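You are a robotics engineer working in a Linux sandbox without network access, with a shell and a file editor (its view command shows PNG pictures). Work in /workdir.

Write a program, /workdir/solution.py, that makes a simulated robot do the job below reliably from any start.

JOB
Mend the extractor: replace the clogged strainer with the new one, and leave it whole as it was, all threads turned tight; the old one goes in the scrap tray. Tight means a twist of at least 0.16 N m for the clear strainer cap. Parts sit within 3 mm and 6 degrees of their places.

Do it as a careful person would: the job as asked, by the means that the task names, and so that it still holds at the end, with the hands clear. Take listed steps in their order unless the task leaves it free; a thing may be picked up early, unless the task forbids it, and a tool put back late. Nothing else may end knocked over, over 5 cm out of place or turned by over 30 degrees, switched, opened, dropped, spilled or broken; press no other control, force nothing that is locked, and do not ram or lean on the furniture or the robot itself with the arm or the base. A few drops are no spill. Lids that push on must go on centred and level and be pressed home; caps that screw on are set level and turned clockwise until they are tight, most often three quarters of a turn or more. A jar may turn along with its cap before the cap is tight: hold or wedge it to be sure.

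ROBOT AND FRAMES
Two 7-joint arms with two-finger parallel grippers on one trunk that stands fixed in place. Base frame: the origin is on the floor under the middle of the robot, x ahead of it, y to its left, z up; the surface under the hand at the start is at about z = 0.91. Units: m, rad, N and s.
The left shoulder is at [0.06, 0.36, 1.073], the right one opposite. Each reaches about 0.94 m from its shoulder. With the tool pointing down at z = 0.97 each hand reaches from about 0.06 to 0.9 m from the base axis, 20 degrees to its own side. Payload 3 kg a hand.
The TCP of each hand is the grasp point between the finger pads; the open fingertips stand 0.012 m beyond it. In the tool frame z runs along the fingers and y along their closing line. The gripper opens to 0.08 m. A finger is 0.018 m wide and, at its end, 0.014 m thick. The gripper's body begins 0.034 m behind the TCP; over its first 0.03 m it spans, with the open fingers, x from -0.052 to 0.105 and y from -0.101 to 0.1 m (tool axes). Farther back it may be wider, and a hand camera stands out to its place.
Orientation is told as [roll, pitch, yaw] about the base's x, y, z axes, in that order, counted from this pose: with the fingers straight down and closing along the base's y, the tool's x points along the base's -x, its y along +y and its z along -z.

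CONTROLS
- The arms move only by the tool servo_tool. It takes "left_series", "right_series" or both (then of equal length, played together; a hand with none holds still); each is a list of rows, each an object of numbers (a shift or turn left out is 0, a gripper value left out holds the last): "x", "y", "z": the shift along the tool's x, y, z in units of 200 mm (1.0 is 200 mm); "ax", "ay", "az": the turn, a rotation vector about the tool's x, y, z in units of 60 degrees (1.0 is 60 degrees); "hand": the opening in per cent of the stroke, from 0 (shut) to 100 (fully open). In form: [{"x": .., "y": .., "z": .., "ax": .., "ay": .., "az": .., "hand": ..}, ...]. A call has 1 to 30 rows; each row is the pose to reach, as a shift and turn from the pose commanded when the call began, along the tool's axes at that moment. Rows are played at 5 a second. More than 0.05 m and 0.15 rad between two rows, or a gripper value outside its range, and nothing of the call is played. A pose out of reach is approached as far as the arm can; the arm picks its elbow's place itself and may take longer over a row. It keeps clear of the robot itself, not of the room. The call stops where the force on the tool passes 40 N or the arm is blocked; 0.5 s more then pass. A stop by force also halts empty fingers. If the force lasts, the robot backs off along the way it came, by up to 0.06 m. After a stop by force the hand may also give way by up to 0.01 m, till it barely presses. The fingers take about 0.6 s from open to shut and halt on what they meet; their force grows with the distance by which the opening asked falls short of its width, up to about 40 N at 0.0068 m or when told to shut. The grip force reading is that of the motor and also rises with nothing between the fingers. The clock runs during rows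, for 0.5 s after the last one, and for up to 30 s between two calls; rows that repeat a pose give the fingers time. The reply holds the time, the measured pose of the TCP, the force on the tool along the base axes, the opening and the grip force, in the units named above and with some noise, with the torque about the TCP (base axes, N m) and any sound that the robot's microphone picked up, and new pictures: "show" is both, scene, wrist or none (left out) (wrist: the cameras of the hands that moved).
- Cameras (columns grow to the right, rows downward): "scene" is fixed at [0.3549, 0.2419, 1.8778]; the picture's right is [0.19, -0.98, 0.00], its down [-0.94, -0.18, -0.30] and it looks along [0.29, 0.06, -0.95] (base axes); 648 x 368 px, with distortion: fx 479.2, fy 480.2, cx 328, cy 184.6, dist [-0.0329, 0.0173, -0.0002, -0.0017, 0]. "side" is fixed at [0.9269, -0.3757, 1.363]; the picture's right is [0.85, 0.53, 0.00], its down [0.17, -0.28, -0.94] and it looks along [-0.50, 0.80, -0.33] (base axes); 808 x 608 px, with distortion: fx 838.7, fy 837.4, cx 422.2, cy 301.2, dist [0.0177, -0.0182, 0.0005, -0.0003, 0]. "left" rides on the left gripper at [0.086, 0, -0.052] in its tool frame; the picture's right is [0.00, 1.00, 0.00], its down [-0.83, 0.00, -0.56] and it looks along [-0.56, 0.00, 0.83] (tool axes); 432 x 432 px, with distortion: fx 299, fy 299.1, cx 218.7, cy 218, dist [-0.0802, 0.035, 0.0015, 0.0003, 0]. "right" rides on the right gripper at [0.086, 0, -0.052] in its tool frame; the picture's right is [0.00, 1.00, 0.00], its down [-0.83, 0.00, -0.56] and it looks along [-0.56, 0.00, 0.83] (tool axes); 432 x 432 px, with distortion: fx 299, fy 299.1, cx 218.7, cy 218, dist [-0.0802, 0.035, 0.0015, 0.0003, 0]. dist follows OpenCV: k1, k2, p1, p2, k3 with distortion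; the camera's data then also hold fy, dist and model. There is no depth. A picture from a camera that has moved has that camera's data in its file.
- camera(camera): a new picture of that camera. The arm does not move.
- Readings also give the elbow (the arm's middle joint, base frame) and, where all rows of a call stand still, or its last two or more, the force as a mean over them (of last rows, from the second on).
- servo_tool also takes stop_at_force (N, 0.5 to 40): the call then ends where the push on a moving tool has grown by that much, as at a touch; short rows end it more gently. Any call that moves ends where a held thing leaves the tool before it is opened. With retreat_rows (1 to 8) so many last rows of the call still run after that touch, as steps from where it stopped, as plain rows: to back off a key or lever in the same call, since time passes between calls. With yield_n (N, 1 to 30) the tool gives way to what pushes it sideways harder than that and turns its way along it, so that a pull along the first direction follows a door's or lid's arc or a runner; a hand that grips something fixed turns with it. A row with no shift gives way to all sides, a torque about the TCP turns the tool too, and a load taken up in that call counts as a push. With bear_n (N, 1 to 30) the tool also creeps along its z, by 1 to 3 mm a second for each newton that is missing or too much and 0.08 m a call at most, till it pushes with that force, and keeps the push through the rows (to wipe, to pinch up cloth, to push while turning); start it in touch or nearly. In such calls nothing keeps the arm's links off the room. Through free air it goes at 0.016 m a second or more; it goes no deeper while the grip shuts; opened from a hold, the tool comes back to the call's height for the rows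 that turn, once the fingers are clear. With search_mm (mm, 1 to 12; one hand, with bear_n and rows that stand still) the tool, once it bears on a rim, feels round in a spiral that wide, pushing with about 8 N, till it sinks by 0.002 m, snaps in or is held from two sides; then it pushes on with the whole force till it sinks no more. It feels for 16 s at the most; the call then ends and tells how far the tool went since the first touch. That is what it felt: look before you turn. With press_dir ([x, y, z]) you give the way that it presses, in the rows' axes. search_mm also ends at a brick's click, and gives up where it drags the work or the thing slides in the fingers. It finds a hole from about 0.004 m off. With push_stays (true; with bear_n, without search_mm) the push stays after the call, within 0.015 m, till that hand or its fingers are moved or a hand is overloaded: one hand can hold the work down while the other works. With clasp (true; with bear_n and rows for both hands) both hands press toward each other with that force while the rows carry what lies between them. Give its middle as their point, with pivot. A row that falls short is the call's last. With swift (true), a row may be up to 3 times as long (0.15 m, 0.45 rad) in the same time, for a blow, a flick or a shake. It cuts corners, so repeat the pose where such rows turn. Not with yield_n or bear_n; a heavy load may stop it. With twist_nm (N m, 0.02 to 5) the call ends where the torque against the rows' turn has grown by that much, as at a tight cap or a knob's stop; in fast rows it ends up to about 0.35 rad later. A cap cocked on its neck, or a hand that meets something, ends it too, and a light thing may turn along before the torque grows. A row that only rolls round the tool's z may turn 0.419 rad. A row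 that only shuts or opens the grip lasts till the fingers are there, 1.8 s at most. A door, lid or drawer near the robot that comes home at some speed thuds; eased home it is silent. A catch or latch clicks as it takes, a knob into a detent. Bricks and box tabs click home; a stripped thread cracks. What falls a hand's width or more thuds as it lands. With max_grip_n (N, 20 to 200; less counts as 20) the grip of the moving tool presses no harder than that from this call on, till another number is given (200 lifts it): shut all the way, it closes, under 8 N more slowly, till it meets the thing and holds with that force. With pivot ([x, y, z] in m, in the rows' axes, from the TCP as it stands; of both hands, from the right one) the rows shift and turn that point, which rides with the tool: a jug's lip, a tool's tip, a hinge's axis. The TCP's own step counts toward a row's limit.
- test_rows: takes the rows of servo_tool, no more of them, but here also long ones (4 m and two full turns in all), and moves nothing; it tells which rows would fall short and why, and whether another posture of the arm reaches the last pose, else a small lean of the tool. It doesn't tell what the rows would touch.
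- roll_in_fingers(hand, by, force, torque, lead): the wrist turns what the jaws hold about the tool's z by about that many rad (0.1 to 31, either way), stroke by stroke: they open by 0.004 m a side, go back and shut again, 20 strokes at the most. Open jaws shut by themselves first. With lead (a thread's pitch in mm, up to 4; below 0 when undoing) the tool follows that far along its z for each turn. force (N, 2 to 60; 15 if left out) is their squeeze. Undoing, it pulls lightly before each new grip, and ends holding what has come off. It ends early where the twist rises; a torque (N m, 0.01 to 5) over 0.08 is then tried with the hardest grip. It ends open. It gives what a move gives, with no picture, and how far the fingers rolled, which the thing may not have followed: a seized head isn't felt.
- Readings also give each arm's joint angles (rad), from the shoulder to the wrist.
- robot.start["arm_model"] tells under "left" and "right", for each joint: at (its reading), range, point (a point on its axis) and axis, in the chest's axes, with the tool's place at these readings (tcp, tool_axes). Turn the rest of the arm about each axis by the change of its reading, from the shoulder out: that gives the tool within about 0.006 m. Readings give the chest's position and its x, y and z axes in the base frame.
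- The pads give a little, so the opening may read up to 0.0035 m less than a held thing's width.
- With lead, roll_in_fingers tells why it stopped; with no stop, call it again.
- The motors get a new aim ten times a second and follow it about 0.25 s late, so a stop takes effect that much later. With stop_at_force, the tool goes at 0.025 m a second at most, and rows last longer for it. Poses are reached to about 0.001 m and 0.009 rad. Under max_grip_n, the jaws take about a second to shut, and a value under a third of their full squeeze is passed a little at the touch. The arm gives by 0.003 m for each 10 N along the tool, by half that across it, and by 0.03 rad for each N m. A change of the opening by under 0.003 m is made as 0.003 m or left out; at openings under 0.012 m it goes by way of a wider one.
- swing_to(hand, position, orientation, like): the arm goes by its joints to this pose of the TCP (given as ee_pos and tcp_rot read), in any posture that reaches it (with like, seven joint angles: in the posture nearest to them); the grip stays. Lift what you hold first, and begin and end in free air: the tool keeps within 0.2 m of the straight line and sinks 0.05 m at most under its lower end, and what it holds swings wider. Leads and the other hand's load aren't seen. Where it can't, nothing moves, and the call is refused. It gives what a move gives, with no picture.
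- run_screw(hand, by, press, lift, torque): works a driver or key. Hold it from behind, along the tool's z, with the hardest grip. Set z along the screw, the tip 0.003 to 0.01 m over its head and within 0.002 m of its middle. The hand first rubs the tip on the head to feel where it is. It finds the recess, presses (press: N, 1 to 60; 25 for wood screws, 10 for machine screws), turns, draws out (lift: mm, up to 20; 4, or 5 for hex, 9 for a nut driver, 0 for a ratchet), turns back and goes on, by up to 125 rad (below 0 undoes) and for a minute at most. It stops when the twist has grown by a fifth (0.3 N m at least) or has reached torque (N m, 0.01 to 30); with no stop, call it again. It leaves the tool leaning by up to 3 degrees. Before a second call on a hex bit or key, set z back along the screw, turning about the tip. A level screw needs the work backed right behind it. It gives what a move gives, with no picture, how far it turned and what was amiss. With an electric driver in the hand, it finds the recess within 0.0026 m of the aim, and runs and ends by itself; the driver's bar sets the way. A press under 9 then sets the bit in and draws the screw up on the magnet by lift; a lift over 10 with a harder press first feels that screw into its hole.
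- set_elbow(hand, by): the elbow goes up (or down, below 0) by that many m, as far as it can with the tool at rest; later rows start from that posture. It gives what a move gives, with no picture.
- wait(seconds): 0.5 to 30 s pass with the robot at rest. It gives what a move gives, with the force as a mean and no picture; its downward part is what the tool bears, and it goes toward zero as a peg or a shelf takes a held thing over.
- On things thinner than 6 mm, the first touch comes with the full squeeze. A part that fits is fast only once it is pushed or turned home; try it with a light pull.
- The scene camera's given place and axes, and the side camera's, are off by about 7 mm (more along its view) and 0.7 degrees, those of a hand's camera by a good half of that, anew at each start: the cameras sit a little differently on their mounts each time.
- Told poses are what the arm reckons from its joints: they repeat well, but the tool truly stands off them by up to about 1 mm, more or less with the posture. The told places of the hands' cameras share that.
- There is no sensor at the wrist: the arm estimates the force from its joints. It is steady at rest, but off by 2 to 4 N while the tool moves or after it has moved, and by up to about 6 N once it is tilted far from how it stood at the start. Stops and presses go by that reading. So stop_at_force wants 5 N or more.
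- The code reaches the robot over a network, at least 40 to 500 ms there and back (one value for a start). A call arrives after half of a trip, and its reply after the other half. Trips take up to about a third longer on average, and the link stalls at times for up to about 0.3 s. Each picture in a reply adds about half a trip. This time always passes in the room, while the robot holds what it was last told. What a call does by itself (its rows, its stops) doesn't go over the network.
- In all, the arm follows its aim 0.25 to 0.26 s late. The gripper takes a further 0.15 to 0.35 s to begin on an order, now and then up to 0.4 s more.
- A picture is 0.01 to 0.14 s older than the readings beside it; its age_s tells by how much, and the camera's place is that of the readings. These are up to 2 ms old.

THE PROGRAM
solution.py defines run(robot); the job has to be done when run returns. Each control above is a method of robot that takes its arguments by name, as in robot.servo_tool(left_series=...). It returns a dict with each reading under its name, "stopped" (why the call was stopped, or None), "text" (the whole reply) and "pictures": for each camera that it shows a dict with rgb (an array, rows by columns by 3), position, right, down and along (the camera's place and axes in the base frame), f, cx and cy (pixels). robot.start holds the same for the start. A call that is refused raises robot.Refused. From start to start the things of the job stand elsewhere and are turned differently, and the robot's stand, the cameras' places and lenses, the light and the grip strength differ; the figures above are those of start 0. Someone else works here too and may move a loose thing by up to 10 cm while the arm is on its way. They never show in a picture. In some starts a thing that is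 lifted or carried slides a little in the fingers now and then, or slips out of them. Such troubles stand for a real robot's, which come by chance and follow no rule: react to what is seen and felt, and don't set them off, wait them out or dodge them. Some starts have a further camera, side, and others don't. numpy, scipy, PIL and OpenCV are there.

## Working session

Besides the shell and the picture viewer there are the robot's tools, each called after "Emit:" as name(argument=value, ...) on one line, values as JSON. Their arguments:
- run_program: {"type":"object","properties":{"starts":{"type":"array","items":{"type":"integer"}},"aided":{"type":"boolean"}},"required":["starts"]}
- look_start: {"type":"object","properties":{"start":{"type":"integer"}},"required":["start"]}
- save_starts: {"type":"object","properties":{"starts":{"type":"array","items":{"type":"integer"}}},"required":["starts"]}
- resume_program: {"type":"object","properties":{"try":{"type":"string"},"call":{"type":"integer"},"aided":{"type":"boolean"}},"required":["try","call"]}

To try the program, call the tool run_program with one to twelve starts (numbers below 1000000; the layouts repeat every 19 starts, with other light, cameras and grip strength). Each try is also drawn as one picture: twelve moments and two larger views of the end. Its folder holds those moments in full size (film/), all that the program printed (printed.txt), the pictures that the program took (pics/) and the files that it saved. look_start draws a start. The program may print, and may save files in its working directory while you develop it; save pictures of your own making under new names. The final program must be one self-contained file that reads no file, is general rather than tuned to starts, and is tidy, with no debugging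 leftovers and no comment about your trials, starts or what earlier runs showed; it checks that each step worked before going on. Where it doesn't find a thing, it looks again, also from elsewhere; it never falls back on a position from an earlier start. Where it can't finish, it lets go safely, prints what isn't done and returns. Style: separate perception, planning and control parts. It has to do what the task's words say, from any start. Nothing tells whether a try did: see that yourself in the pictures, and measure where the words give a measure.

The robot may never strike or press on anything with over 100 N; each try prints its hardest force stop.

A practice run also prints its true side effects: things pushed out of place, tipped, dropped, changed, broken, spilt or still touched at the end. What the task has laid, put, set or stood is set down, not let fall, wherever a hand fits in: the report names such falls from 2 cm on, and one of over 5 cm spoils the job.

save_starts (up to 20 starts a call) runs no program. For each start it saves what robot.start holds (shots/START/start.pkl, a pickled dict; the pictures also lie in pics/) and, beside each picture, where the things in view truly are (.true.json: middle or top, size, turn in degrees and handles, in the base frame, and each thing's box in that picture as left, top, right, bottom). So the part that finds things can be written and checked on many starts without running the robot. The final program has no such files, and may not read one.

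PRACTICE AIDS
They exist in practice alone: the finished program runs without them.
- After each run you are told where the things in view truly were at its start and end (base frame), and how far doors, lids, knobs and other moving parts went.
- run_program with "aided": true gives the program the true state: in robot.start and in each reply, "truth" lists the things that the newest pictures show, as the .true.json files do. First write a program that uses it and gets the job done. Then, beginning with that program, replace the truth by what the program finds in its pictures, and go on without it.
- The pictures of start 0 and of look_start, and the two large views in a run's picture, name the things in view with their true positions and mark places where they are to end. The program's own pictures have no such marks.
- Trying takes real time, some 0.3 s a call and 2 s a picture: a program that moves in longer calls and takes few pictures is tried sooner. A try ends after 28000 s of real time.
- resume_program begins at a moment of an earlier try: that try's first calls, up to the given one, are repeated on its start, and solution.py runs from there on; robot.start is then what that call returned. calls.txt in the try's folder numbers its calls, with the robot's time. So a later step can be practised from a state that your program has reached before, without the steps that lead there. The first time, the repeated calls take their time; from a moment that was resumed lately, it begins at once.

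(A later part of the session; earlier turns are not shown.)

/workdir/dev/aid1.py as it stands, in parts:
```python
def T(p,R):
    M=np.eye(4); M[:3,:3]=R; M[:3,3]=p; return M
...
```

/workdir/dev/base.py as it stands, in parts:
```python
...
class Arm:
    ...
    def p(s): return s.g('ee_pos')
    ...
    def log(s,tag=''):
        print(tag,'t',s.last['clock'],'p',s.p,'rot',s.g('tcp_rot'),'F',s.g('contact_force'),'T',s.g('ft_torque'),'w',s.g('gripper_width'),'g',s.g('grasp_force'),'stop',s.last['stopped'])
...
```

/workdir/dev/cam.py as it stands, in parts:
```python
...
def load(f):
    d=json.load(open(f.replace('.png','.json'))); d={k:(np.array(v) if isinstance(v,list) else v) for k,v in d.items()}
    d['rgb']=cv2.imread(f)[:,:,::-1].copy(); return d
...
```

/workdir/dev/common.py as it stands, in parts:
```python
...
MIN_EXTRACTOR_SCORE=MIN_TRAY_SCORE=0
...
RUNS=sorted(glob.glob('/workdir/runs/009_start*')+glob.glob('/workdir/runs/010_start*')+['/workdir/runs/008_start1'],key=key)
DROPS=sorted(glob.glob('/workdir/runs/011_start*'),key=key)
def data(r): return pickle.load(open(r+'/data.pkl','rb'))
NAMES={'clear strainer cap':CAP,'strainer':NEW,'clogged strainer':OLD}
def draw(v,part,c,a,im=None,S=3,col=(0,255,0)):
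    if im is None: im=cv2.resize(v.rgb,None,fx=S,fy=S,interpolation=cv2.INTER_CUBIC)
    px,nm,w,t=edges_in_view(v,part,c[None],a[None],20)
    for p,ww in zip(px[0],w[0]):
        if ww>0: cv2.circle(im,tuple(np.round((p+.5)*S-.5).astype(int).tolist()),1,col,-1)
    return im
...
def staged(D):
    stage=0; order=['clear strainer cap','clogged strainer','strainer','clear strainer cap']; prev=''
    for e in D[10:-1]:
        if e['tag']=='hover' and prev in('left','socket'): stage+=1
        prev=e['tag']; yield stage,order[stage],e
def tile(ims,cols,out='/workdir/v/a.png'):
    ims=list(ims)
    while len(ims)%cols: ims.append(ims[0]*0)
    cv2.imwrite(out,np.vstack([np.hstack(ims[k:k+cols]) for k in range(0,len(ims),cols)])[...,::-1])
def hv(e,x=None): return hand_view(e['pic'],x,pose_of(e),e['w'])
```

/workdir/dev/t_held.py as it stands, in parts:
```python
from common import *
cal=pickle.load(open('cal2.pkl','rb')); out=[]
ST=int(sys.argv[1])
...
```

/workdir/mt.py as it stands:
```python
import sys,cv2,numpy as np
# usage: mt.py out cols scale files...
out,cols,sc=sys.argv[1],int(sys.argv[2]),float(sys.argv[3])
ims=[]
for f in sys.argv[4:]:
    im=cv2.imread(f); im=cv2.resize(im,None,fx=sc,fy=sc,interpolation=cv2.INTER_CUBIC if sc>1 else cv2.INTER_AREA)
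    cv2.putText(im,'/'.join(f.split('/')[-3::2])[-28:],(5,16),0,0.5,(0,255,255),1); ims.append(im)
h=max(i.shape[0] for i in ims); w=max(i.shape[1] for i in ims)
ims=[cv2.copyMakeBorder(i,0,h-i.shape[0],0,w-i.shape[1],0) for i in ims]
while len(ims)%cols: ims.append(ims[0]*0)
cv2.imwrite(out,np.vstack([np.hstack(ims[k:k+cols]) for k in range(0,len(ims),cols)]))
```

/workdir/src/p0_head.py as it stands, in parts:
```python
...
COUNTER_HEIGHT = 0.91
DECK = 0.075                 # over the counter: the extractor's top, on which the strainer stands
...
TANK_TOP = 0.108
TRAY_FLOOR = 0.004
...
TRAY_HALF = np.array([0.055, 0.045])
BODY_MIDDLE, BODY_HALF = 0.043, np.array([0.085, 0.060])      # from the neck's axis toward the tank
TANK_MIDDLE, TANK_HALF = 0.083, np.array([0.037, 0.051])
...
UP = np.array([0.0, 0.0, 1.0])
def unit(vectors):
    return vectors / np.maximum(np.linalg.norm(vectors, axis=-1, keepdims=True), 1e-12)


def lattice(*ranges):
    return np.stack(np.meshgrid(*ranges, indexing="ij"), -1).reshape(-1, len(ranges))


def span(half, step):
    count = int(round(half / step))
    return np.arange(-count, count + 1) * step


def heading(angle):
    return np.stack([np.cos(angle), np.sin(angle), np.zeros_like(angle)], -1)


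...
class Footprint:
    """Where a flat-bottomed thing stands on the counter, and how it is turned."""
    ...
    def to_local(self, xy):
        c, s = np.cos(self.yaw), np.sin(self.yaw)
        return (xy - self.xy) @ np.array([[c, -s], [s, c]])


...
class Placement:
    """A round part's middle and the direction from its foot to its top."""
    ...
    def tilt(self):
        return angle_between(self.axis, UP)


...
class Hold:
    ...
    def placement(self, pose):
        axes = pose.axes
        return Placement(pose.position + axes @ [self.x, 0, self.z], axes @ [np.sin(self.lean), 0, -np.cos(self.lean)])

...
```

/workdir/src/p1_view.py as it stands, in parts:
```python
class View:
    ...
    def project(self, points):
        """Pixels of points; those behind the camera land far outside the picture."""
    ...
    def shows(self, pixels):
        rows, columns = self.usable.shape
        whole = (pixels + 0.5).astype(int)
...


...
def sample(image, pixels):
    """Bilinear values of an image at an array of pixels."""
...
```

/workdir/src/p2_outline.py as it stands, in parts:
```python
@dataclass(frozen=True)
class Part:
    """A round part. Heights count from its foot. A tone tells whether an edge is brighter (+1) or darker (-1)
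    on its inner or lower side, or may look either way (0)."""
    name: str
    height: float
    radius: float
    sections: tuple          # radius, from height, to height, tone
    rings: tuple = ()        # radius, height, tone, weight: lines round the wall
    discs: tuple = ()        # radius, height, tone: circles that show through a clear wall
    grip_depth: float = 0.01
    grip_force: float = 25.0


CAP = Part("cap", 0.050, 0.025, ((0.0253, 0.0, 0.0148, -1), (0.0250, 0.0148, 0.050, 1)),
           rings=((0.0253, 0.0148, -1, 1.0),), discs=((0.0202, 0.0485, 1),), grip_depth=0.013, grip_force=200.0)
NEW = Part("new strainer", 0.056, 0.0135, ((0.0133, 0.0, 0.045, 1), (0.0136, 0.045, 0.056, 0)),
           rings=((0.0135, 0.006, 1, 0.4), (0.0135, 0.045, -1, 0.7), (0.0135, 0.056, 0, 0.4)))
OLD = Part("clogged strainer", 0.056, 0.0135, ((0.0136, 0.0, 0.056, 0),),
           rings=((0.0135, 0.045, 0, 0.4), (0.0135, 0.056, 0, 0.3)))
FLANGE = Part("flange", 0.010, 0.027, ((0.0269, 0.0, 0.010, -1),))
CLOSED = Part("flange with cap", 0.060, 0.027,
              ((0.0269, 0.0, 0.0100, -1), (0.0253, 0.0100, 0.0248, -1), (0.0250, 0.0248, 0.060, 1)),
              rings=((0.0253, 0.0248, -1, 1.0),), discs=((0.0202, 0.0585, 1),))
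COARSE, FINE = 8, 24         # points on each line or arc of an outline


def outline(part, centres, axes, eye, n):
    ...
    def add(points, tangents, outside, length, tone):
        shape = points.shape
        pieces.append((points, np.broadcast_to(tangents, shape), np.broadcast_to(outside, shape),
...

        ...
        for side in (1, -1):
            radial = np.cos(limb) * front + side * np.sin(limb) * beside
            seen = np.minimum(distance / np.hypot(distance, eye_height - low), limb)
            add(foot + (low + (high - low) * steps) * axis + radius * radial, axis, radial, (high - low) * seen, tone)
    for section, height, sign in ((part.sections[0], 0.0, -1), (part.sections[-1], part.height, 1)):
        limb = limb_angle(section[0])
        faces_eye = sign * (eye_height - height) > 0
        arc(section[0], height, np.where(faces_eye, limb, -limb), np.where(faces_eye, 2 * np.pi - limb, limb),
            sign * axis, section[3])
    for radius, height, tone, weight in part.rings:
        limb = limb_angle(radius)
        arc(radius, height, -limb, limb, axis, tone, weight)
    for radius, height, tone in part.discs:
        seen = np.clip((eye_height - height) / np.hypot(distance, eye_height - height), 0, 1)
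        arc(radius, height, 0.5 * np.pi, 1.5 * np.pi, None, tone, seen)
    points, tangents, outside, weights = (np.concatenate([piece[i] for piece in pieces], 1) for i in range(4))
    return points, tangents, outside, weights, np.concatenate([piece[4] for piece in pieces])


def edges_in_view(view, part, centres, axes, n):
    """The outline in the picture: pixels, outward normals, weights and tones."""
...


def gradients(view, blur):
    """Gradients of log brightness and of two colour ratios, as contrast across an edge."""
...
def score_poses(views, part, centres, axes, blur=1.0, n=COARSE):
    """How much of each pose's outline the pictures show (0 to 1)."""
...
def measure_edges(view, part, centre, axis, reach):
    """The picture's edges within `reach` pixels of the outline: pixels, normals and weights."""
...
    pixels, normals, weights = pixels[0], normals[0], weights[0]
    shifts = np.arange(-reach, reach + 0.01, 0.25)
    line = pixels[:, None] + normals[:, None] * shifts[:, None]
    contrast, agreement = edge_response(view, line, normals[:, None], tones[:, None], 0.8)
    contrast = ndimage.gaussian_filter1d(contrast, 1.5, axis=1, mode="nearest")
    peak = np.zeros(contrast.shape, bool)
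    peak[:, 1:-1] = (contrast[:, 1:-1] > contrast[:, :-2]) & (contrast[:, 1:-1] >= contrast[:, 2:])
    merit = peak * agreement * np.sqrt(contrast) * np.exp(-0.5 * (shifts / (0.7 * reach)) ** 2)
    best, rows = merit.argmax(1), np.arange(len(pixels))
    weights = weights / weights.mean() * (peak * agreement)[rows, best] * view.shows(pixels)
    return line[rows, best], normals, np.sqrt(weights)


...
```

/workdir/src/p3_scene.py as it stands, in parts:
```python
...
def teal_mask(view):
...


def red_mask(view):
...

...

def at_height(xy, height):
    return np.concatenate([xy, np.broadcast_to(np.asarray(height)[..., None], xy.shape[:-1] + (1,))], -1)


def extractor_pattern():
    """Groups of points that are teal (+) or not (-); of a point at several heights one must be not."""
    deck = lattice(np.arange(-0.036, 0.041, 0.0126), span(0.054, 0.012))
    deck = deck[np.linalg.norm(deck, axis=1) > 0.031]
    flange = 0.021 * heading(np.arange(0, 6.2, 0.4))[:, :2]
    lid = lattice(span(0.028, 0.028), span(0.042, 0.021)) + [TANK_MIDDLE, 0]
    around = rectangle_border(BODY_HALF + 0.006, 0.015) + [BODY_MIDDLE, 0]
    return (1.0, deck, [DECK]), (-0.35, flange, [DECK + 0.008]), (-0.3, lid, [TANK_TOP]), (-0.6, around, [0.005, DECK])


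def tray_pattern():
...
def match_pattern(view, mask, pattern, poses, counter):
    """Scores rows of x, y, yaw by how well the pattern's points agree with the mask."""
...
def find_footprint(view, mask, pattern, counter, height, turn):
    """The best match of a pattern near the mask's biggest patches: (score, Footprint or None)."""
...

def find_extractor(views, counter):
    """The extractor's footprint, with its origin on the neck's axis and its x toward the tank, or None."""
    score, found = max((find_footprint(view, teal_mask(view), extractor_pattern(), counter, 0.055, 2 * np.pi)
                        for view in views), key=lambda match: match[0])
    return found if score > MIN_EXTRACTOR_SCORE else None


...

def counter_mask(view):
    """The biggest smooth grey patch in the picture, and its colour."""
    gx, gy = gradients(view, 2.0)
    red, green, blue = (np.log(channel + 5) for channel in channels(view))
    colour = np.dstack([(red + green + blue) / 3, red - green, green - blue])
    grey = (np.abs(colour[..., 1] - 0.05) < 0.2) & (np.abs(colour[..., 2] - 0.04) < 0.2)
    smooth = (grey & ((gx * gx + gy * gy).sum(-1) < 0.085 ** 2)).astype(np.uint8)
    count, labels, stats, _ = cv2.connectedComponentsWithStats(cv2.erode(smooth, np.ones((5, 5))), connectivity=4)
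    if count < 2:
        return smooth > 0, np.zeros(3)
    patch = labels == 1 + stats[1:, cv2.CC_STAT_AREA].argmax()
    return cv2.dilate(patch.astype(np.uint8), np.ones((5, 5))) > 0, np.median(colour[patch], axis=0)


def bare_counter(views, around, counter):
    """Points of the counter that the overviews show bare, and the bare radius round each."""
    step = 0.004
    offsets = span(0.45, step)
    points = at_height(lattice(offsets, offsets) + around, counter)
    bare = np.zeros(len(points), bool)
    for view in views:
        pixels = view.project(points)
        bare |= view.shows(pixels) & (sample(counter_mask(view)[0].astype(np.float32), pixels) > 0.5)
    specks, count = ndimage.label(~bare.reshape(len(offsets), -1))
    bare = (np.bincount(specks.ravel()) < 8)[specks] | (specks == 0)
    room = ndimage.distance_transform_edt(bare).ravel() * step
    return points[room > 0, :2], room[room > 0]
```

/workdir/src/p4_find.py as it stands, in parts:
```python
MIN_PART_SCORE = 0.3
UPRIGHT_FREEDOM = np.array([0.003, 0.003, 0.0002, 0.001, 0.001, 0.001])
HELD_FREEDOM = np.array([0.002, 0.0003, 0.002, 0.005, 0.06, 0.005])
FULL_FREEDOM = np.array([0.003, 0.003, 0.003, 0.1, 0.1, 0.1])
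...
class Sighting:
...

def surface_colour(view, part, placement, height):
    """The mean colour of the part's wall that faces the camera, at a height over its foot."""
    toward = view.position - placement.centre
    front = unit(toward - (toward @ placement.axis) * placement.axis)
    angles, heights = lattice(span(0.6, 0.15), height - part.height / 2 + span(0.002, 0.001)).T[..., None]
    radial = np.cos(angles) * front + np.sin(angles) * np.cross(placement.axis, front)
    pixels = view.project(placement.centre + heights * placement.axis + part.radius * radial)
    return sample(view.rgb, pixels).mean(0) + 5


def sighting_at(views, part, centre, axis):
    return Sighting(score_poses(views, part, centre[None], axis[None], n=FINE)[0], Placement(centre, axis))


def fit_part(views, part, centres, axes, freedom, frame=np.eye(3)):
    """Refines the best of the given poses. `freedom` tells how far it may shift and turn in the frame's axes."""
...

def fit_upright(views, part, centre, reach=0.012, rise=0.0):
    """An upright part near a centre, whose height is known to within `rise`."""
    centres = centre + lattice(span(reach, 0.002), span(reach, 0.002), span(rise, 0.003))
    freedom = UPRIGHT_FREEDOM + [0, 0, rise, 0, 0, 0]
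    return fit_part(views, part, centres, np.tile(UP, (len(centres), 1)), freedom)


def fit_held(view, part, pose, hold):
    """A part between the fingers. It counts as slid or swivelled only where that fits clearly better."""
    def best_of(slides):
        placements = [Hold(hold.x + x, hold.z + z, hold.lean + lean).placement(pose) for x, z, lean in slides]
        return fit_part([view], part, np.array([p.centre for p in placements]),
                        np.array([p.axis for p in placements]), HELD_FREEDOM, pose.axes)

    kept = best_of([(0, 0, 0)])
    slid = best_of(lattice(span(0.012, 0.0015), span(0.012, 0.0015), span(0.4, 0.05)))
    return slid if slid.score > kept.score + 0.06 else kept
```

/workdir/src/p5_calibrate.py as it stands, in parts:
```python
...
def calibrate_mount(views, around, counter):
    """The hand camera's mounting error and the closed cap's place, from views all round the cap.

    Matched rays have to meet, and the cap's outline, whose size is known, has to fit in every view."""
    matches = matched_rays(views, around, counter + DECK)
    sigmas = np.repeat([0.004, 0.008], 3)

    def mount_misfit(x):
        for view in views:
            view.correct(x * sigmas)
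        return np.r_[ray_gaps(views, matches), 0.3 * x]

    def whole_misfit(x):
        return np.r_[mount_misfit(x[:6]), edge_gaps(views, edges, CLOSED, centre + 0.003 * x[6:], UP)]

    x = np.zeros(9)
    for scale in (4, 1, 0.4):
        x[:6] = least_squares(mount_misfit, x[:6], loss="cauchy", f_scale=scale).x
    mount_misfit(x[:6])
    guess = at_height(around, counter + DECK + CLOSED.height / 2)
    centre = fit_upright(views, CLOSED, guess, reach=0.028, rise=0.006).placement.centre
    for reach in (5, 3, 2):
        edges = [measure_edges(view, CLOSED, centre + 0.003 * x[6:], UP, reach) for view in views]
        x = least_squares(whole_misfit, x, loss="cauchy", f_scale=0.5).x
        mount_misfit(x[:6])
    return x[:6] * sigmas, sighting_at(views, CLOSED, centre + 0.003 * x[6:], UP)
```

```bash
cd /workdir && python3 - <<'E'
s=open('src/p0_head.py').read()
s+='''

@dataclass
class Scene:
    """What is known of the workplace."""
    counter: float = COUNTER_HEIGHT
    wall: float = None               # its y, to the extractor's left
    extractor: Footprint = None      # origin on the neck's axis, x toward the tank
    tray: Footprint = None
    parts: dict = field(default_factory=dict)

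    def on_neck_axis(self, height):
        return at_height(self.extractor.xy, self.counter + height)

    def level(self, xy):
        """The height on which a thing would rest there."""
        local = self.extractor.to_local(xy)
        height = DECK * (np.abs(local - [BODY_MIDDLE, 0]) < BODY_HALF).all(-1)
        height = np.where((np.abs(local - [TANK_MIDDLE, 0]) < TANK_HALF).all(-1), TANK_TOP, height)
        return self.counter + np.where(self.in_tray(xy), TRAY_FLOOR, height)

    def in_tray(self, xy):
        return (np.abs(self.tray.to_local(xy)) < TRAY_HALF).all(-1)

    def off_neck(self, placement):
        return np.linalg.norm(placement.centre[:2] - self.extractor.xy)
'''
s=s.replace('''def heading(''','''def at_height(xy, height):
    return np.concatenate([xy, np.broadcast_to(np.asarray(height)[..., None], xy.shape[:-1] + (1,))], -1)


def heading(''')
open('src/p0_head.py','w').write(s)
s=open('src/p3_scene.py').read()
a=s.index('def at_height'); b=s.index('def extractor_pattern'); s=s[:a]+s[b:]
open('src/p3_scene.py','w').write(s)
s=open('src/p2_outline.py').read()
s=s.replace('''    grip_force: float = 25.0

''','''    grip_force: float = 25.0
    tint: tuple = None       # of its head: log of red over green and of green over blue

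    def rest_height(self, tilt):
        """Of its middle over a level support."""
        return self.height / 2 * np.abs(np.cos(tilt)) + self.radius * np.abs(np.sin(tilt))

''',1)
s=s.replace("(0.0135, 0.056, 0, 0.4)))","(0.0135, 0.056, 0, 0.4)), tint=(0.05, 0.1))").replace("(0.0135, 0.056, 0, 0.3)))","(0.0135, 0.056, 0, 0.3)), tint=(0.3, 0.42))")
open('src/p2_outline.py','w').write(s)
s=open('src/p4_find.py').read()
a=s.index('def surface_colour'); b=s.index('def sighting_at')
s=s[:a]+'''def head_tint(view, part, placement):
    """The colour ratios of the part's head, on the side that faces the camera."""
    toward = view.position - placement.centre
    front = unit(toward - (toward @ placement.axis) * placement.axis)
    angles, heights = lattice(span(0.6, 0.15), part.height / 2 - 0.005 + span(0.002, 0.001)).T[..., None]
    radial = np.cos(angles) * front + np.sin(angles) * np.cross(placement.axis, front)
    pixels = view.project(placement.centre + heights * placement.axis + 0.9 * part.radius * radial)
    return -np.diff(np.log(np.median(sample(view.rgb, pixels), axis=0) + 5))


'''+s[b:]
s=s.replace('''    return Sighting(score_poses(views, part, centre[None], axis[None], n=FINE)[0], Placement(centre, axis))
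''','''    placement = Placement(centre, axis)
    if part.tint and all(np.abs(head_tint(view, part, placement) - part.tint).max() > 0.19 for view in views):
        return Sighting(0.0, placement)
    return Sighting(score_poses(views, part, centre[None], axis[None], n=FINE)[0], placement)
''')
s+='''

def busy_places(views, part, scene, xy):
    """Those of the places that some view shows and that no view shows as plain."""
    shown, plain = np.zeros(len(xy), bool), np.zeros(len(xy), bool)
    centres = at_height(xy, scene.level(xy) + 0.02)
    for view in views:
        gx, gy = gradients(view, 2.0)
        to_edge = ndimage.distance_transform_edt((gx * gx + gy * gy).sum(-1) < 0.1 ** 2).astype(np.float32)
        pixels = view.project(centres)
        metres = sample(to_edge, pixels) / view.focal[0] * np.linalg.norm(centres - view.position, axis=1)
        shown |= view.shows(pixels)
        plain |= view.shows(pixels) & (metres > part.radius + 0.006)
    return xy[shown & ~plain]


def resting_poses(part, scene, xy, upright):
    """The poses in which a part can rest at these places, or only the upright ones."""
    axes = UP[None] if upright else np.vstack([UP, -UP, heading(np.arange(16) * np.pi / 8)])
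    axes, xy = np.tile(axes, (len(xy), 1)), np.repeat(xy, len(axes), 0)
    return at_height(xy, scene.level(xy) + part.rest_height(np.arccos(axes[:, 2]))), axes


def leaning_poses(part, scene, xy, random):
    """Random poses of a part that is propped on the neck, the extractor's body or the tray."""
    beside = np.array([scene.level(xy + offset) for offset in lattice(span(0.025, 0.025), span(0.025, 0.025))])
    xy = xy[(beside > scene.counter).any(0)]
    xy = np.repeat(xy, min(120, 50000 // max(len(xy), 1)), 0)
    axes = unit(random.normal(size=(len(xy), 3)) + 0.8 * UP)
    heights = scene.level(xy) + part.rest_height(np.arccos(axes[:, 2])) + random.uniform(0, 0.028, len(xy))
    return at_height(xy, heights), axes


def distinct_best(scores, centres, axes, count):
    """The numbers of the best poses that differ from one another."""
    left, chosen = np.argsort(-scores)[:3000], []
    while len(left) and len(chosen) < count:
        chosen.append(left[0])
        left = left[(np.linalg.norm(centres[left] - centres[left[0]], axis=1) > 0.012)
                    | (axes[left] @ axes[left[0]] < 0.85)]
    return chosen


def search_part(views, part, scene, around, reach, upright=False):
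    """Sightings of a part within reach of a place, the best first. Leaning poses need several views."""
    random = np.random.default_rng(0)
    xy = busy_places(views, part, scene, lattice(span(reach, 0.004), span(reach, 0.004)) + around[:2])
    if not len(xy):
        return []
    centres, axes = resting_poses(part, scene, xy, upright)
    free = len(views) > 1 and not upright
    if free:
        centres, axes = (np.vstack(pair) for pair in zip((centres, axes), leaning_poses(part, scene, xy, random)))
    chosen = distinct_best(score_poses(views, part, centres, axes, blur=2.5), centres, axes, 40)
    centres, axes = centres[chosen], axes[chosen]
    freedom = FULL_FREEDOM if free else LEVEL_FREEDOM
    for blur, scale in ((2.5, 1.0), (2.0, 0.7), (1.5, 0.4), (1.0, 0.25)):
        steps = random.normal(size=(len(centres), 60, 6)) * freedom * scale
        steps[:, 0] = 0
        tried = centres[:, None] + steps[..., :3], unit(axes[:, None] + np.cross(steps[..., 3:], axes[:, None]))
        scores = score_poses(views, part, *(values.reshape(-1, 3) for values in tried), blur).reshape(len(centres), -1)
        centres, axes = (values[np.arange(len(scores)), scores.argmax(1)] for values in tried)
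    sightings = [fit_part(views, part, centres[[i]], axes[[i]], freedom)
                 for i in distinct_best(scores.max(1), centres, axes, 6)]
    return sorted(sightings, key=lambda sighting: -sighting.score)
'''
s=s.replace("UPRIGHT_FREEDOM = np.array([0.003, 0.003, 0.0002, 0.001, 0.001, 0.001])","LEVEL_FREEDOM = np.array([0.003, 0.003, 0.0002, 0.001, 0.001, 0.1])").replace("UPRIGHT_FREEDOM","LEVEL_FREEDOM")
open('src/p4_find.py','w').write(s)
E
cd dev && cat >> common.py <<'E'
def scene_of(e,D,cc):
    K=e['known']; t=K['scrap']
    return Scene(cc[2]-.105,cc[1]+.168,Footprint(cc[:2],np.pi/2),Footprint(np.array(t['top'][:2]),np.radians(t['yaw'])))
E
cat > t_search.py <<'E'
from common import *
cal=pickle.load(open('cal2.pkl','rb')); ims=[]
def rep(S,t): return ' '.join('%.2f(%d,%d°)'%(s.score,1e3*np.linalg.norm(s.placement.centre-t['centre']),np.degrees(s.placement.tilt)) for s in S[:3])
for r in DROPS[int(sys.argv[1])::2]:
    D=data(r); x,cc=cal[r]
    for i,e in enumerate(D):
        if e['tag'].startswith('at:') and D[i-1]['tag']=='over':
            name=e['tag'][3:]; part=NAMES[name]; t=D[i+1]['known'][name]; sc=scene_of(e,D,cc)
            t0=time.time(); G=[search_part([hv(D[k],x)],part,sc,cc,.4) for k in (i-2,i-1)]; t1=time.time()
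            V=[hv(D[k],x) for k in (i,i+1)]; S=search_part(V,part,sc,np.array(t['centre'])+[.01,-.01,0],.05)
            print(r[-7:],name[:7],t['tilt'],'|',rep(G[0],t),'|',rep(G[1],t),'|| ',rep(S,t),head_tint(V[0],part,S[0].placement),'%.0fs %.0fs'%(t1-t0,time.time()-t1),flush=True)
            im=draw(V[0],part,S[0].placement.centre,S[0].placement.axis,S=2); p=(V[0].project(np.array(t['centre']))*2).astype(int).clip(150,714); ims.append(im[p[1]-150:p[1]+150,p[0]-150:p[0]+150])
tile(ims,6,'/workdir/v/s%s.png'%sys.argv[1])
E
(python3 t_search.py 0 > /tmp/s0.txt & python3 t_search.py 1 > /tmp/s1.txt; wait); cat /tmp/s0.txt /tmp/s1.txt; python3 ../mt.py ../v/a.png 1 1 ../v/s0.png ../v/s1.png
```

```text
_start0 clear s 90 | 0.77(2,89°) 0.59(142,90°) 0.56(127,179°) | 0.60(1,89°) 0.53(143,90°) 0.52(137,89°) ||  0.74(1,90°) 0.52(14,88°) 0.42(12,76°) [0.02 0.07] 20s 5s
_start0 clogged 0 | 0.74(4,0°) 0.72(5,179°) 0.00(231,0°) | 0.64(3,179°) 0.61(104,90°) 0.00(232,0°) ||  0.83(1,0°) 0.81(1,179°) 0.63(15,39°) [0.31 0.43] 14s 6s
_start0 straine 90 | 0.79(3,89°) 0.79(3,89°) 0.00(189,0°) | 0.78(2,90°) 0.76(2,90°) 0.58(245,90°) ||  0.85(1,90°) 0.80(1,89°) 0.46(16,122°) [0.06 0.1 ] 18s 5s
_start5 clogged 90 | 0.72(1,89°) 0.71(1,90°) 0.00(173,0°) | 0.66(1,90°) 0.65(1,90°) 0.00(173,0°) ||  0.63(1,96°) 0.63(2,84°) 0.59(7,109°) [0.25 0.35] 15s 5s
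_start5 straine 90 | 0.82(2,89°) 0.79(19,179°) 0.77(2,89°) | 0.84(2,89°) 0.79(18,179°) 0.78(2,89°) ||  0.84(9,94°) 0.80(14,179°) 0.79(18,178°) [0.05 0.07] 18s 4s
_start9 clear s 180 | 0.59(273,90°) 0.48(318,0°) 0.47(293,179°) | 0.55(275,89°) 0.51(263,90°) 0.49(276,0°) ||  0.23(85,157°) 0.22(75,92°) 0.21(86,85°) [0.   0.04] 17s 3s
_start9 clogged 90 | 0.76(3,90°) 0.75(3,89°) 0.00(119,179°) | 0.75(2,90°) 0.74(2,89°) 0.00(119,0°) ||  0.77(0,91°) 0.75(1,89°) 0.73(6,111°) [0.19 0.35] 13s 6s
_start9 straine 90 | 0.82(2,90°) 0.79(2,89°) 0.00(468,89°) | 0.82(2,90°) 0.77(1,89°) 0.48(22,89°) ||  0.84(1,91°) 0.80(1,92°) 0.47(15,87°) [-0.04 -0.  ] 14s 7s
start15 clear s 180 | 0.61(171,90°) 0.54(150,179°) 0.49(5,0°) | 0.55(169,90°) 0.52(5,0°) 0.52(127,90°) ||  0.37(7,19°) 0.35(19,109°) 0.32(0,179°) [0.01 0.04] 23s 9s
start15 clogged 90 | 0.00(153,0°) 0.00(153,179°) 0.00(314,90°) | 0.70(1,90°) 0.65(1,90°) 0.58(20,179°) ||  0.66(1,88°) 0.56(3,94°) 0.54(14,123°) [0.24 0.41] 15s 6s
start15 straine 90 | 0.77(0,90°) 0.75(0,90°) 0.61(377,89°) | 0.78(0,90°) 0.76(0,89°) 0.00(224,90°) ||  0.84(0,91°) 0.84(0,91°) 0.80(1,90°) [0.04 0.08] 20s 5s
_start2 clogged 90 | 0.70(1,90°) 0.69(1,89°) 0.00(191,0°) | 0.74(1,90°) 0.72(1,89°) 0.00(191,0°) ||  0.77(1,90°) 0.73(1,91°) 0.72(2,123°) [0.16 0.3 ] 11s 6s
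_start2 straine 90 | 0.80(2,90°) 0.78(2,90°) 0.57(453,89°) | 0.78(1,89°) 0.76(1,90°) 0.45(19,0°) ||  0.83(1,91°) 0.80(1,90°) 0.38(14,89°) [-0.03 -0.  ] 14s 5s
_start6 clear s 90 | 0.82(4,89°) 0.61(234,89°) 0.56(250,179°) | 0.86(3,90°) 0.58(13,90°) 0.56(237,0°) ||  0.84(4,87°) 0.84(3,88°) 0.63(17,91°) [0.03 0.07] 22s 6s
_start6 clogged 90 | 0.00(119,179°) 0.00(119,0°) 0.00(420,179°) | 0.63(0,89°) 0.62(1,89°) 0.00(120,0°) ||  0.66(1,93°) 0.65(2,89°) 0.61(29,153°) [0.25 0.37] 10s 7s
_start6 straine 90 | 0.79(2,89°) 0.75(2,90°) 0.62(342,90°) | 0.79(1,90°) 0.73(0,90°) 0.51(128,179°) ||  0.81(2,91°) 0.81(2,90°) 0.78(2,91°) [-0.    0.06] 18s 7s
start11 clear s 90 | 0.63(5,89°) 0.60(248,89°) 0.51(262,179°) | 0.64(6,90°) 0.62(242,90°) 0.59(247,0°) ||  0.65(8,88°) 0.65(7,88°) 0.55(22,92°) [-0.02  0.07] 17s 3s
start11 clogged 90 | 0.77(7,89°) 0.72(8,90°) 0.00(89,0°) | 0.79(5,89°) 0.74(1,90°) 0.00(90,0°) ||  0.76(1,88°) 0.75(1,93°) 0.74(10,115°) [0.23 0.4 ] 12s 6s
start11 straine 90 | 0.76(5,89°) 0.74(5,89°) 0.66(233,89°) | 0.71(4,89°) 0.70(4,89°) 0.00(182,90°) ||  0.68(8,148°) 0.67(10,92°) 0.67(12,93°) [0.07 0.12] 17s 3s
```

View /workdir/v/a.png

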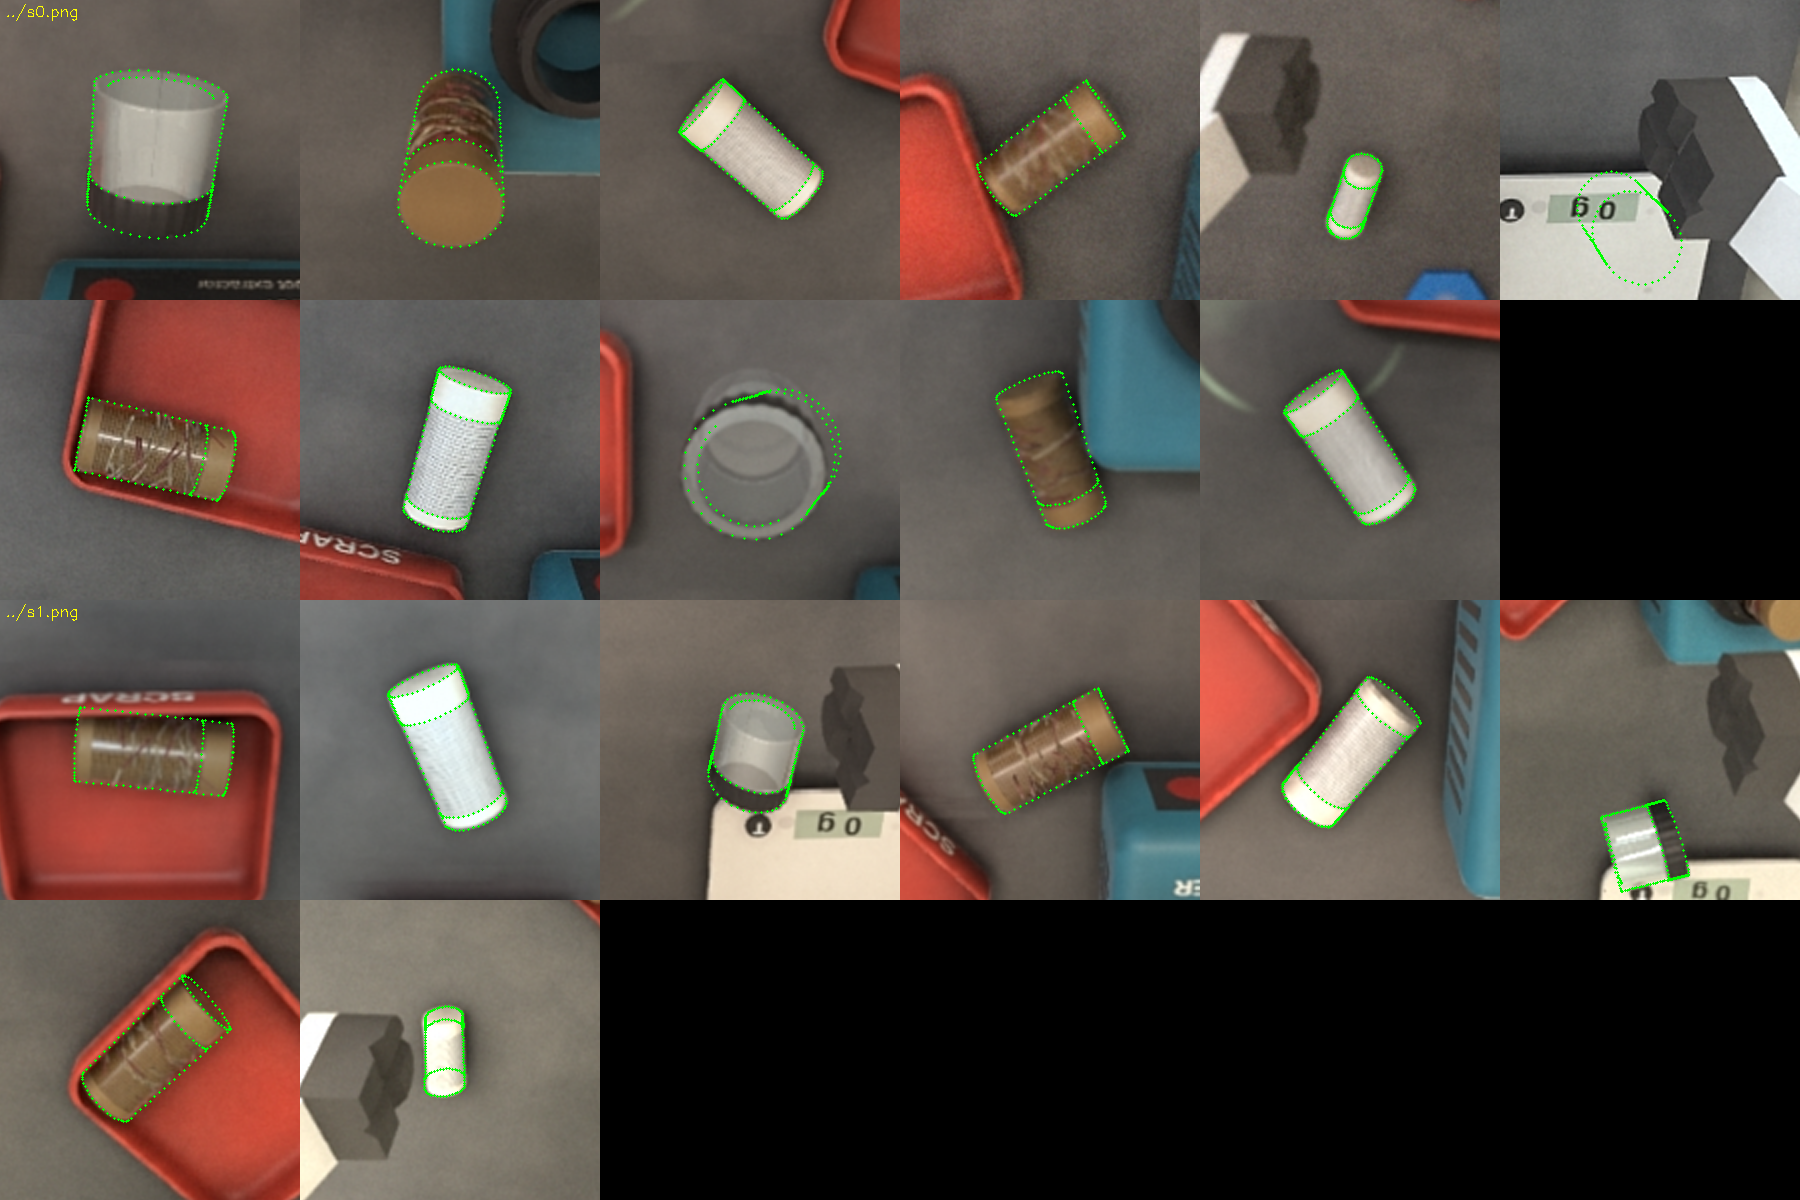

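```bash
cd /workdir && python3 - <<'E'
s=open('src/p2_outline.py').read()
s=s.replace("    discs: tuple = ()        # radius, height, tone: circles that show through a clear wall\n    grip_depth: float = 0.01\n",
"    discs: tuple = ()        # radius, height, tone, side: inner circles, seen from above (+1) or below (-1)\n    grip_depth: float = 0.011\n")
s=s.replace("    grip_depth: float = 0.011\n","")
s=s.replace("rings=((0.0253, 0.0148, -1, 1.0),), discs=((0.0202, 0.0485, 1),), grip_depth=0.013, grip_force=200.0)",
"rings=((0.0253, 0.0148, -1, 1.0),), discs=((0.0202, 0.0485, 1, 1), (0.0202, 0.0, 0, -1)), grip_force=200.0)")
s=s.replace("discs=((0.0202, 0.0585, 1),))","discs=((0.0202, 0.0585, 1, 1),))")
s=s.replace('''                       np.broadcast_to(length / n, shape[:2] + (1,))[..., 0], np.full(n, tone)))''',
'''                       *(np.broadcast_to(values, shape[:2] + (1,))[..., 0] for values in (length / n, tone))))''')
s=s.replace('''            sign * axis, section[3])''','''            sign * axis, np.where(faces_eye & (sign < 0), 0, section[3]))''')
s=s.replace('''    for radius, height, tone in part.discs:
        seen = np.clip((eye_height - height) / np.hypot(distance, eye_height - height), 0, 1)''','''    for radius, height, tone, side in part.discs:
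        seen = np.clip(side * (eye_height - height) / np.hypot(distance, eye_height - height), 0, 1)''')
s=s.replace('''    points, tangents, outside, weights = (np.concatenate([piece[i] for piece in pieces], 1) for i in range(4))
    return points, tangents, outside, weights, np.concatenate([piece[4] for piece in pieces])
''','''    return [np.concatenate(values, 1) for values in zip(*pieces)]
''')
s=s.replace('''    pixels, normals, weights, tones = edges_in_view(view, part, centre[None], axis[None], FINE)
    pixels, normals, weights = pixels[0], normals[0], weights[0]
''','''    pixels, normals, weights, tones = (one[0] for one in edges_in_view(view, part, centre[None], axis[None], FINE))
''')
open('src/p2_outline.py','w').write(s)

s=open('src/p4_find.py').read()
a=s.index('def fit_upright'); b=s.index('def fit_held')
s=s[:a]+'''def fit_near(views, part, placement, reach=0.012, rise=0.0):
    """A part near a placement, whose height is known to within `rise`."""
    centres = placement.centre + lattice(span(reach, 0.002), span(reach, 0.002), span(rise, 0.003))
    return fit_part(views, part, centres, np.tile(placement.axis, (len(centres), 1)),
                    LEVEL_FREEDOM + [0, 0, rise, 0, 0, 0])


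def fit_freely(views, part, placement):
    """A part near a placement that may have settled at another height or tilt. It takes several views."""
    shifts = lattice(span(0.004, 0.002), span(0.004, 0.002), span(0.012, 0.003))
    return fit_part(views, part, placement.centre + shifts, np.tile(placement.axis, (len(shifts), 1)), FULL_FREEDOM)


'''+s[b:]
s=s.replace("MIN_PART_SCORE = 0.3\n","")
open('src/p4_find.py','w').write(s)
s=open('src/p5_calibrate.py').read()
s=s.replace('''    guess = at_height(around, counter + DECK + CLOSED.height / 2)
    centre = fit_upright(views,''','''    guess = Placement(at_height(around, counter + DECK + CLOSED.height / 2), UP)
    centre = fit_near(views,''')
open('src/p5_calibrate.py','w').write(s)

s=open('src/p3_scene.py').read()
a=s.index('def find_extractor'); b=s.index('def counter_mask')
s=s[:a]+'''def find_extractor(view, counter):
    """The extractor's footprint, or None. One view may mistake the side on which the tank stands."""
    score, found = find_footprint(view, teal_mask(view), extractor_pattern(), counter, 0.055, 2 * np.pi)
    return found if score > MIN_EXTRACTOR_SCORE else None


def turn_extractor(views, neck, counter):
    """The footprint round a known neck that agrees best with all the views."""
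    poses = lattice(neck[:1], neck[1:], np.arange(0, 2 * np.pi, 0.01))
    scores = sum(match_pattern(view, cv2.GaussianBlur(teal_mask(view), (0, 0), 3), extractor_pattern(), poses, counter)
                 for view in views)
    return Footprint(neck, poses[scores.argmax(), 2])


def find_tray(view, counter):
    score, found = find_footprint(view, red_mask(view), tray_pattern(), counter, 0.015, np.pi)
    return found if score > MIN_TRAY_SCORE else None


'''+s[b:]
s="MIN_EXTRACTOR_SCORE = 0.35\nMIN_TRAY_SCORE = 0.6\n\n\n"+s
s=s.replace('''    """The biggest smooth grey patch in the picture, and its colour."""''','''    """The biggest smooth grey patch in the picture."""''')
s=s.replace('''    colour = np.dstack([(red + green + blue) / 3, red - green, green - blue])
    grey = (np.abs(colour[..., 1] - 0.05) < 0.2) & (np.abs(colour[..., 2] - 0.04) < 0.2)
''','''    grey = (np.abs(red - green - 0.05) < 0.2) & (np.abs(green - blue - 0.04) < 0.2)
''')
s=s.replace('''        return smooth > 0, np.zeros(3)
''','''        return smooth
''').replace('''    return cv2.dilate(patch.astype(np.uint8), np.ones((5, 5))) > 0, np.median(colour[patch], axis=0)''','''    return cv2.dilate(patch.astype(np.uint8), np.ones((5, 5)))''').replace("counter_mask(view)[0].astype","counter_mask(view).astype")
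open('src/p3_scene.py','w').write(s)
E
cd dev && cat > t_misc.py <<'E'
from common import *
from collections import defaultdict
cal=pickle.load(open('cal2.pkl','rb')); S=defaultdict(list); rng=np.random.default_rng(0)
for r in RUNS:
    D=data(r); x,cc=cal[r]; c=np.array(D[0]['known']['clear strainer cap']['centre']); bias=cc-[*c[:2],1.015]
    V=[hv(e,x) for e in D if e['tag']=='calib']; cap=cc+[0,0,.005]
    S['yaw'].append([np.degrees(turn_extractor(V,cc[:2],.91).yaw)-90,np.degrees(turn_extractor(V[0:5:2],cc[:2],.91).yaw)-90])
    s=fit_freely([V[0],V[3],V[5]],CAP,Placement(cap+[.002,-.001,.004],UP)); S['capfree'].append([s.score,*(s.placement.centre-cap)*1e3,np.degrees(s.placement.tilt)])
    for stage,name,e in staged(D):
        tag=e['tag']; part=NAMES[name]; tc=np.array(e['known'][name]['centre'])+bias
        if tag in('hover','near','around','left'):
            v=hv(e,x); s=fit_near([v],part,Placement(tc+[*rng.uniform(-.005,.005,2),0],UP)); row=[s.score,*((s.placement.centre-tc)@e['R']*1e3)[:2]]
            if part is NEW: row.append(s.score-fit_near([v],part,Placement(s.placement.centre,-UP),.002).score)
            S[stage,tag].append(row)
for k,v in S.items():
    v=np.array(v); print(k,'min',v.min(0),'med',np.median(v,0),'max',v.max(0))
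r='/workdir/runs/011_start15'; D=data(r); x,cc=cal[r]; i=[k for k,e in enumerate(D) if e['tag'].startswith('at:clear')]; t=D[i[0]]['known']['clear strainer cap']
for V,c,re in (([hv(D[k],x) for k in i],np.array(t['centre']),.05),([hv(D[i[0]-2],x)],cc,.4)):
    print([(round(s.score,2),(s.placement.centre-t['centre'])*1e3,round(s.placement.tilt,2)) for s in search_part(V,CAP,scene_of(D[i[0]],D,cc),c,re)[:3]])
for k in range(20):
    s=pickle.load(open('/workdir/shots/%d/start.pkl'%k,'rb')); print(np.array(s['left_ee_pos']),np.array(s['right_ee_pos']),np.array(s['chest position']),np.abs(np.r_[s['left_tcp_rot'],s['right_tcp_rot']]).max(),end=' | ' if k%2==0 else '\n')
E
python3 t_misc.py
```

```text
yaw min [-1.76 -2.34] med [0.53 0.53] max [  2.82 179.86]
capfree min [ 0.66 -0.2  -0.15 -0.28  0.2 ] med [ 0.69  0.14  0.09 -0.03  0.83] max [0.71 0.39 0.68 0.31 3.17]
(0, 'hover') min [ 0.63 -0.77 -0.45] med [ 0.67 -0.04 -0.07] max [0.7  0.5  0.51]
(0, 'around') min [ 0.5  -1.32 -0.64] med [ 0.59 -0.13 -0.07] max [0.67 1.12 0.58]
(0, 'left') min [ 0.83 -0.6  -0.67] med [0.85 0.17 0.05] max [0.87 0.95 0.79]
(1, 'hover') min [ 0.6  -0.07 -0.47] med [ 0.65  0.81 -0.08] max [0.7  1.81 0.42]
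(1, 'around') min [ 0.47 -2.91 -0.71] med [ 0.54 -1.18 -0.25] max [0.59 0.8  0.34]
(1, 'left') min [ 0.8  -0.86 -0.69] med [ 0.84 -0.06  0.04] max [0.86 0.77 0.65]
(2, 'hover') min [ 0.84 -0.82 -0.49  0.01] med [ 0.87  0.2  -0.02  0.04] max [0.88 0.71 0.55 0.06]
(2, 'near') min [ 0.82 -0.93 -0.52  0.01] med [ 0.85 -0.32 -0.03  0.04] max [0.87 0.24 0.59 0.07]
(2, 'around') min [ 0.76 -1.18 -0.73  0.03] med [ 0.85 -0.47  0.12  0.06] max [0.88 0.27 0.48 0.09]
(2, 'left') min [ 0.62 -0.4  -0.49 -0.04] med [0.67 0.45 0.02 0.03] max [0.7  0.92 1.14 0.07]
(3, 'hover') min [ 0.78 -0.87 -0.96] med [ 0.82 -0.22  0.05] max [0.86 0.71 0.81]
(3, 'near') min [ 0.76 -0.58 -1.27] med [0.85 0.19 0.12] max [0.87 0.91 0.59]
(3, 'around') min [ 0.72 -0.52 -0.59] med [0.84 0.26 0.01] max [0.87 1.48 0.8 ]
[(np.float64(0.62), array([3.75, 0.7 , 0.17]), 2.88), (np.float64(0.43), array([ 5.26,  1.88, -2.26]), 0.26), (np.float64(0.4), array([12.2 ,  7.89,  5.32]), 2.03)]
[(np.float64(0.61), array([117.68,  91.99,  75.12]), 1.57), (np.float64(0.56), array([103.91,  78.  ,  75.27]), 3.14), (np.float64(0.52), array([6.5 , 4.27, 0.6 ]), 3.14)]
[0.35 0.48 1.2 ] [0.48 0.01 1.23] [ 0.   -0.    1.07] 0.002 | [0.3  0.42 1.19] [0.41 0.06 1.27] [-0.   -0.    1.07] 0.002
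[0.37 0.39 1.28] [0.48 0.02 1.22] [-0.   -0.    1.07] 0.0 | [0.39 0.43 1.29] [0.48 0.03 1.3 ] [0.   0.   1.07] 0.002
[0.46 0.46 1.19] [0.48 0.01 1.26] [-0.    0.    1.07] 0.004 | [0.36 0.41 1.25] [ 0.56 -0.01  1.23] [-0.    0.    1.07] 0.002
[0.46 0.48 1.26] [0.48 0.05 1.29] [ 0.   -0.    1.07] 0.002 | [0.3  0.38 1.21] [0.48 0.07 1.21] [ 0.   -0.    1.07] 0.002
[0.34 0.46 1.26] [0.48 0.04 1.25] [0.   0.   1.07] 0.003 | [0.35 0.46 1.27] [0.49 0.01 1.2 ] [ 0.   -0.    1.07] 0.002
[0.36 0.45 1.23] [0.48 0.03 1.29] [0.   0.   1.07] 0.002 | [0.36 0.41 1.21] [0.55 0.03 1.21] [-0.   -0.    1.07] 0.0
[0.42 0.5  1.29] [0.4  0.08 1.3 ] [0.   0.   1.07] 0.002 | [0.34 0.46 1.22] [0.48 0.06 1.28] [ 0.   -0.    1.07] 0.002
[0.34 0.39 1.21] [0.48 0.09 1.23] [-0.    0.    1.07] 0.003 | [0.3  0.38 1.29] [0.48 0.06 1.29] [0.   0.   1.07] 0.002
[0.32 0.37 1.24] [0.48 0.08 1.21] [-0.   -0.    1.07] 0.002 | [0.4  0.44 1.25] [0.52 0.06 1.19] [-0.   -0.    1.07] 0.004
[0.38 0.36 1.21] [0.48 0.03 1.23] [0.   0.   1.07] 0.002 | [0.32 0.44 1.22] [0.53 0.   1.23] [-0.    0.    1.07] 0.0
```

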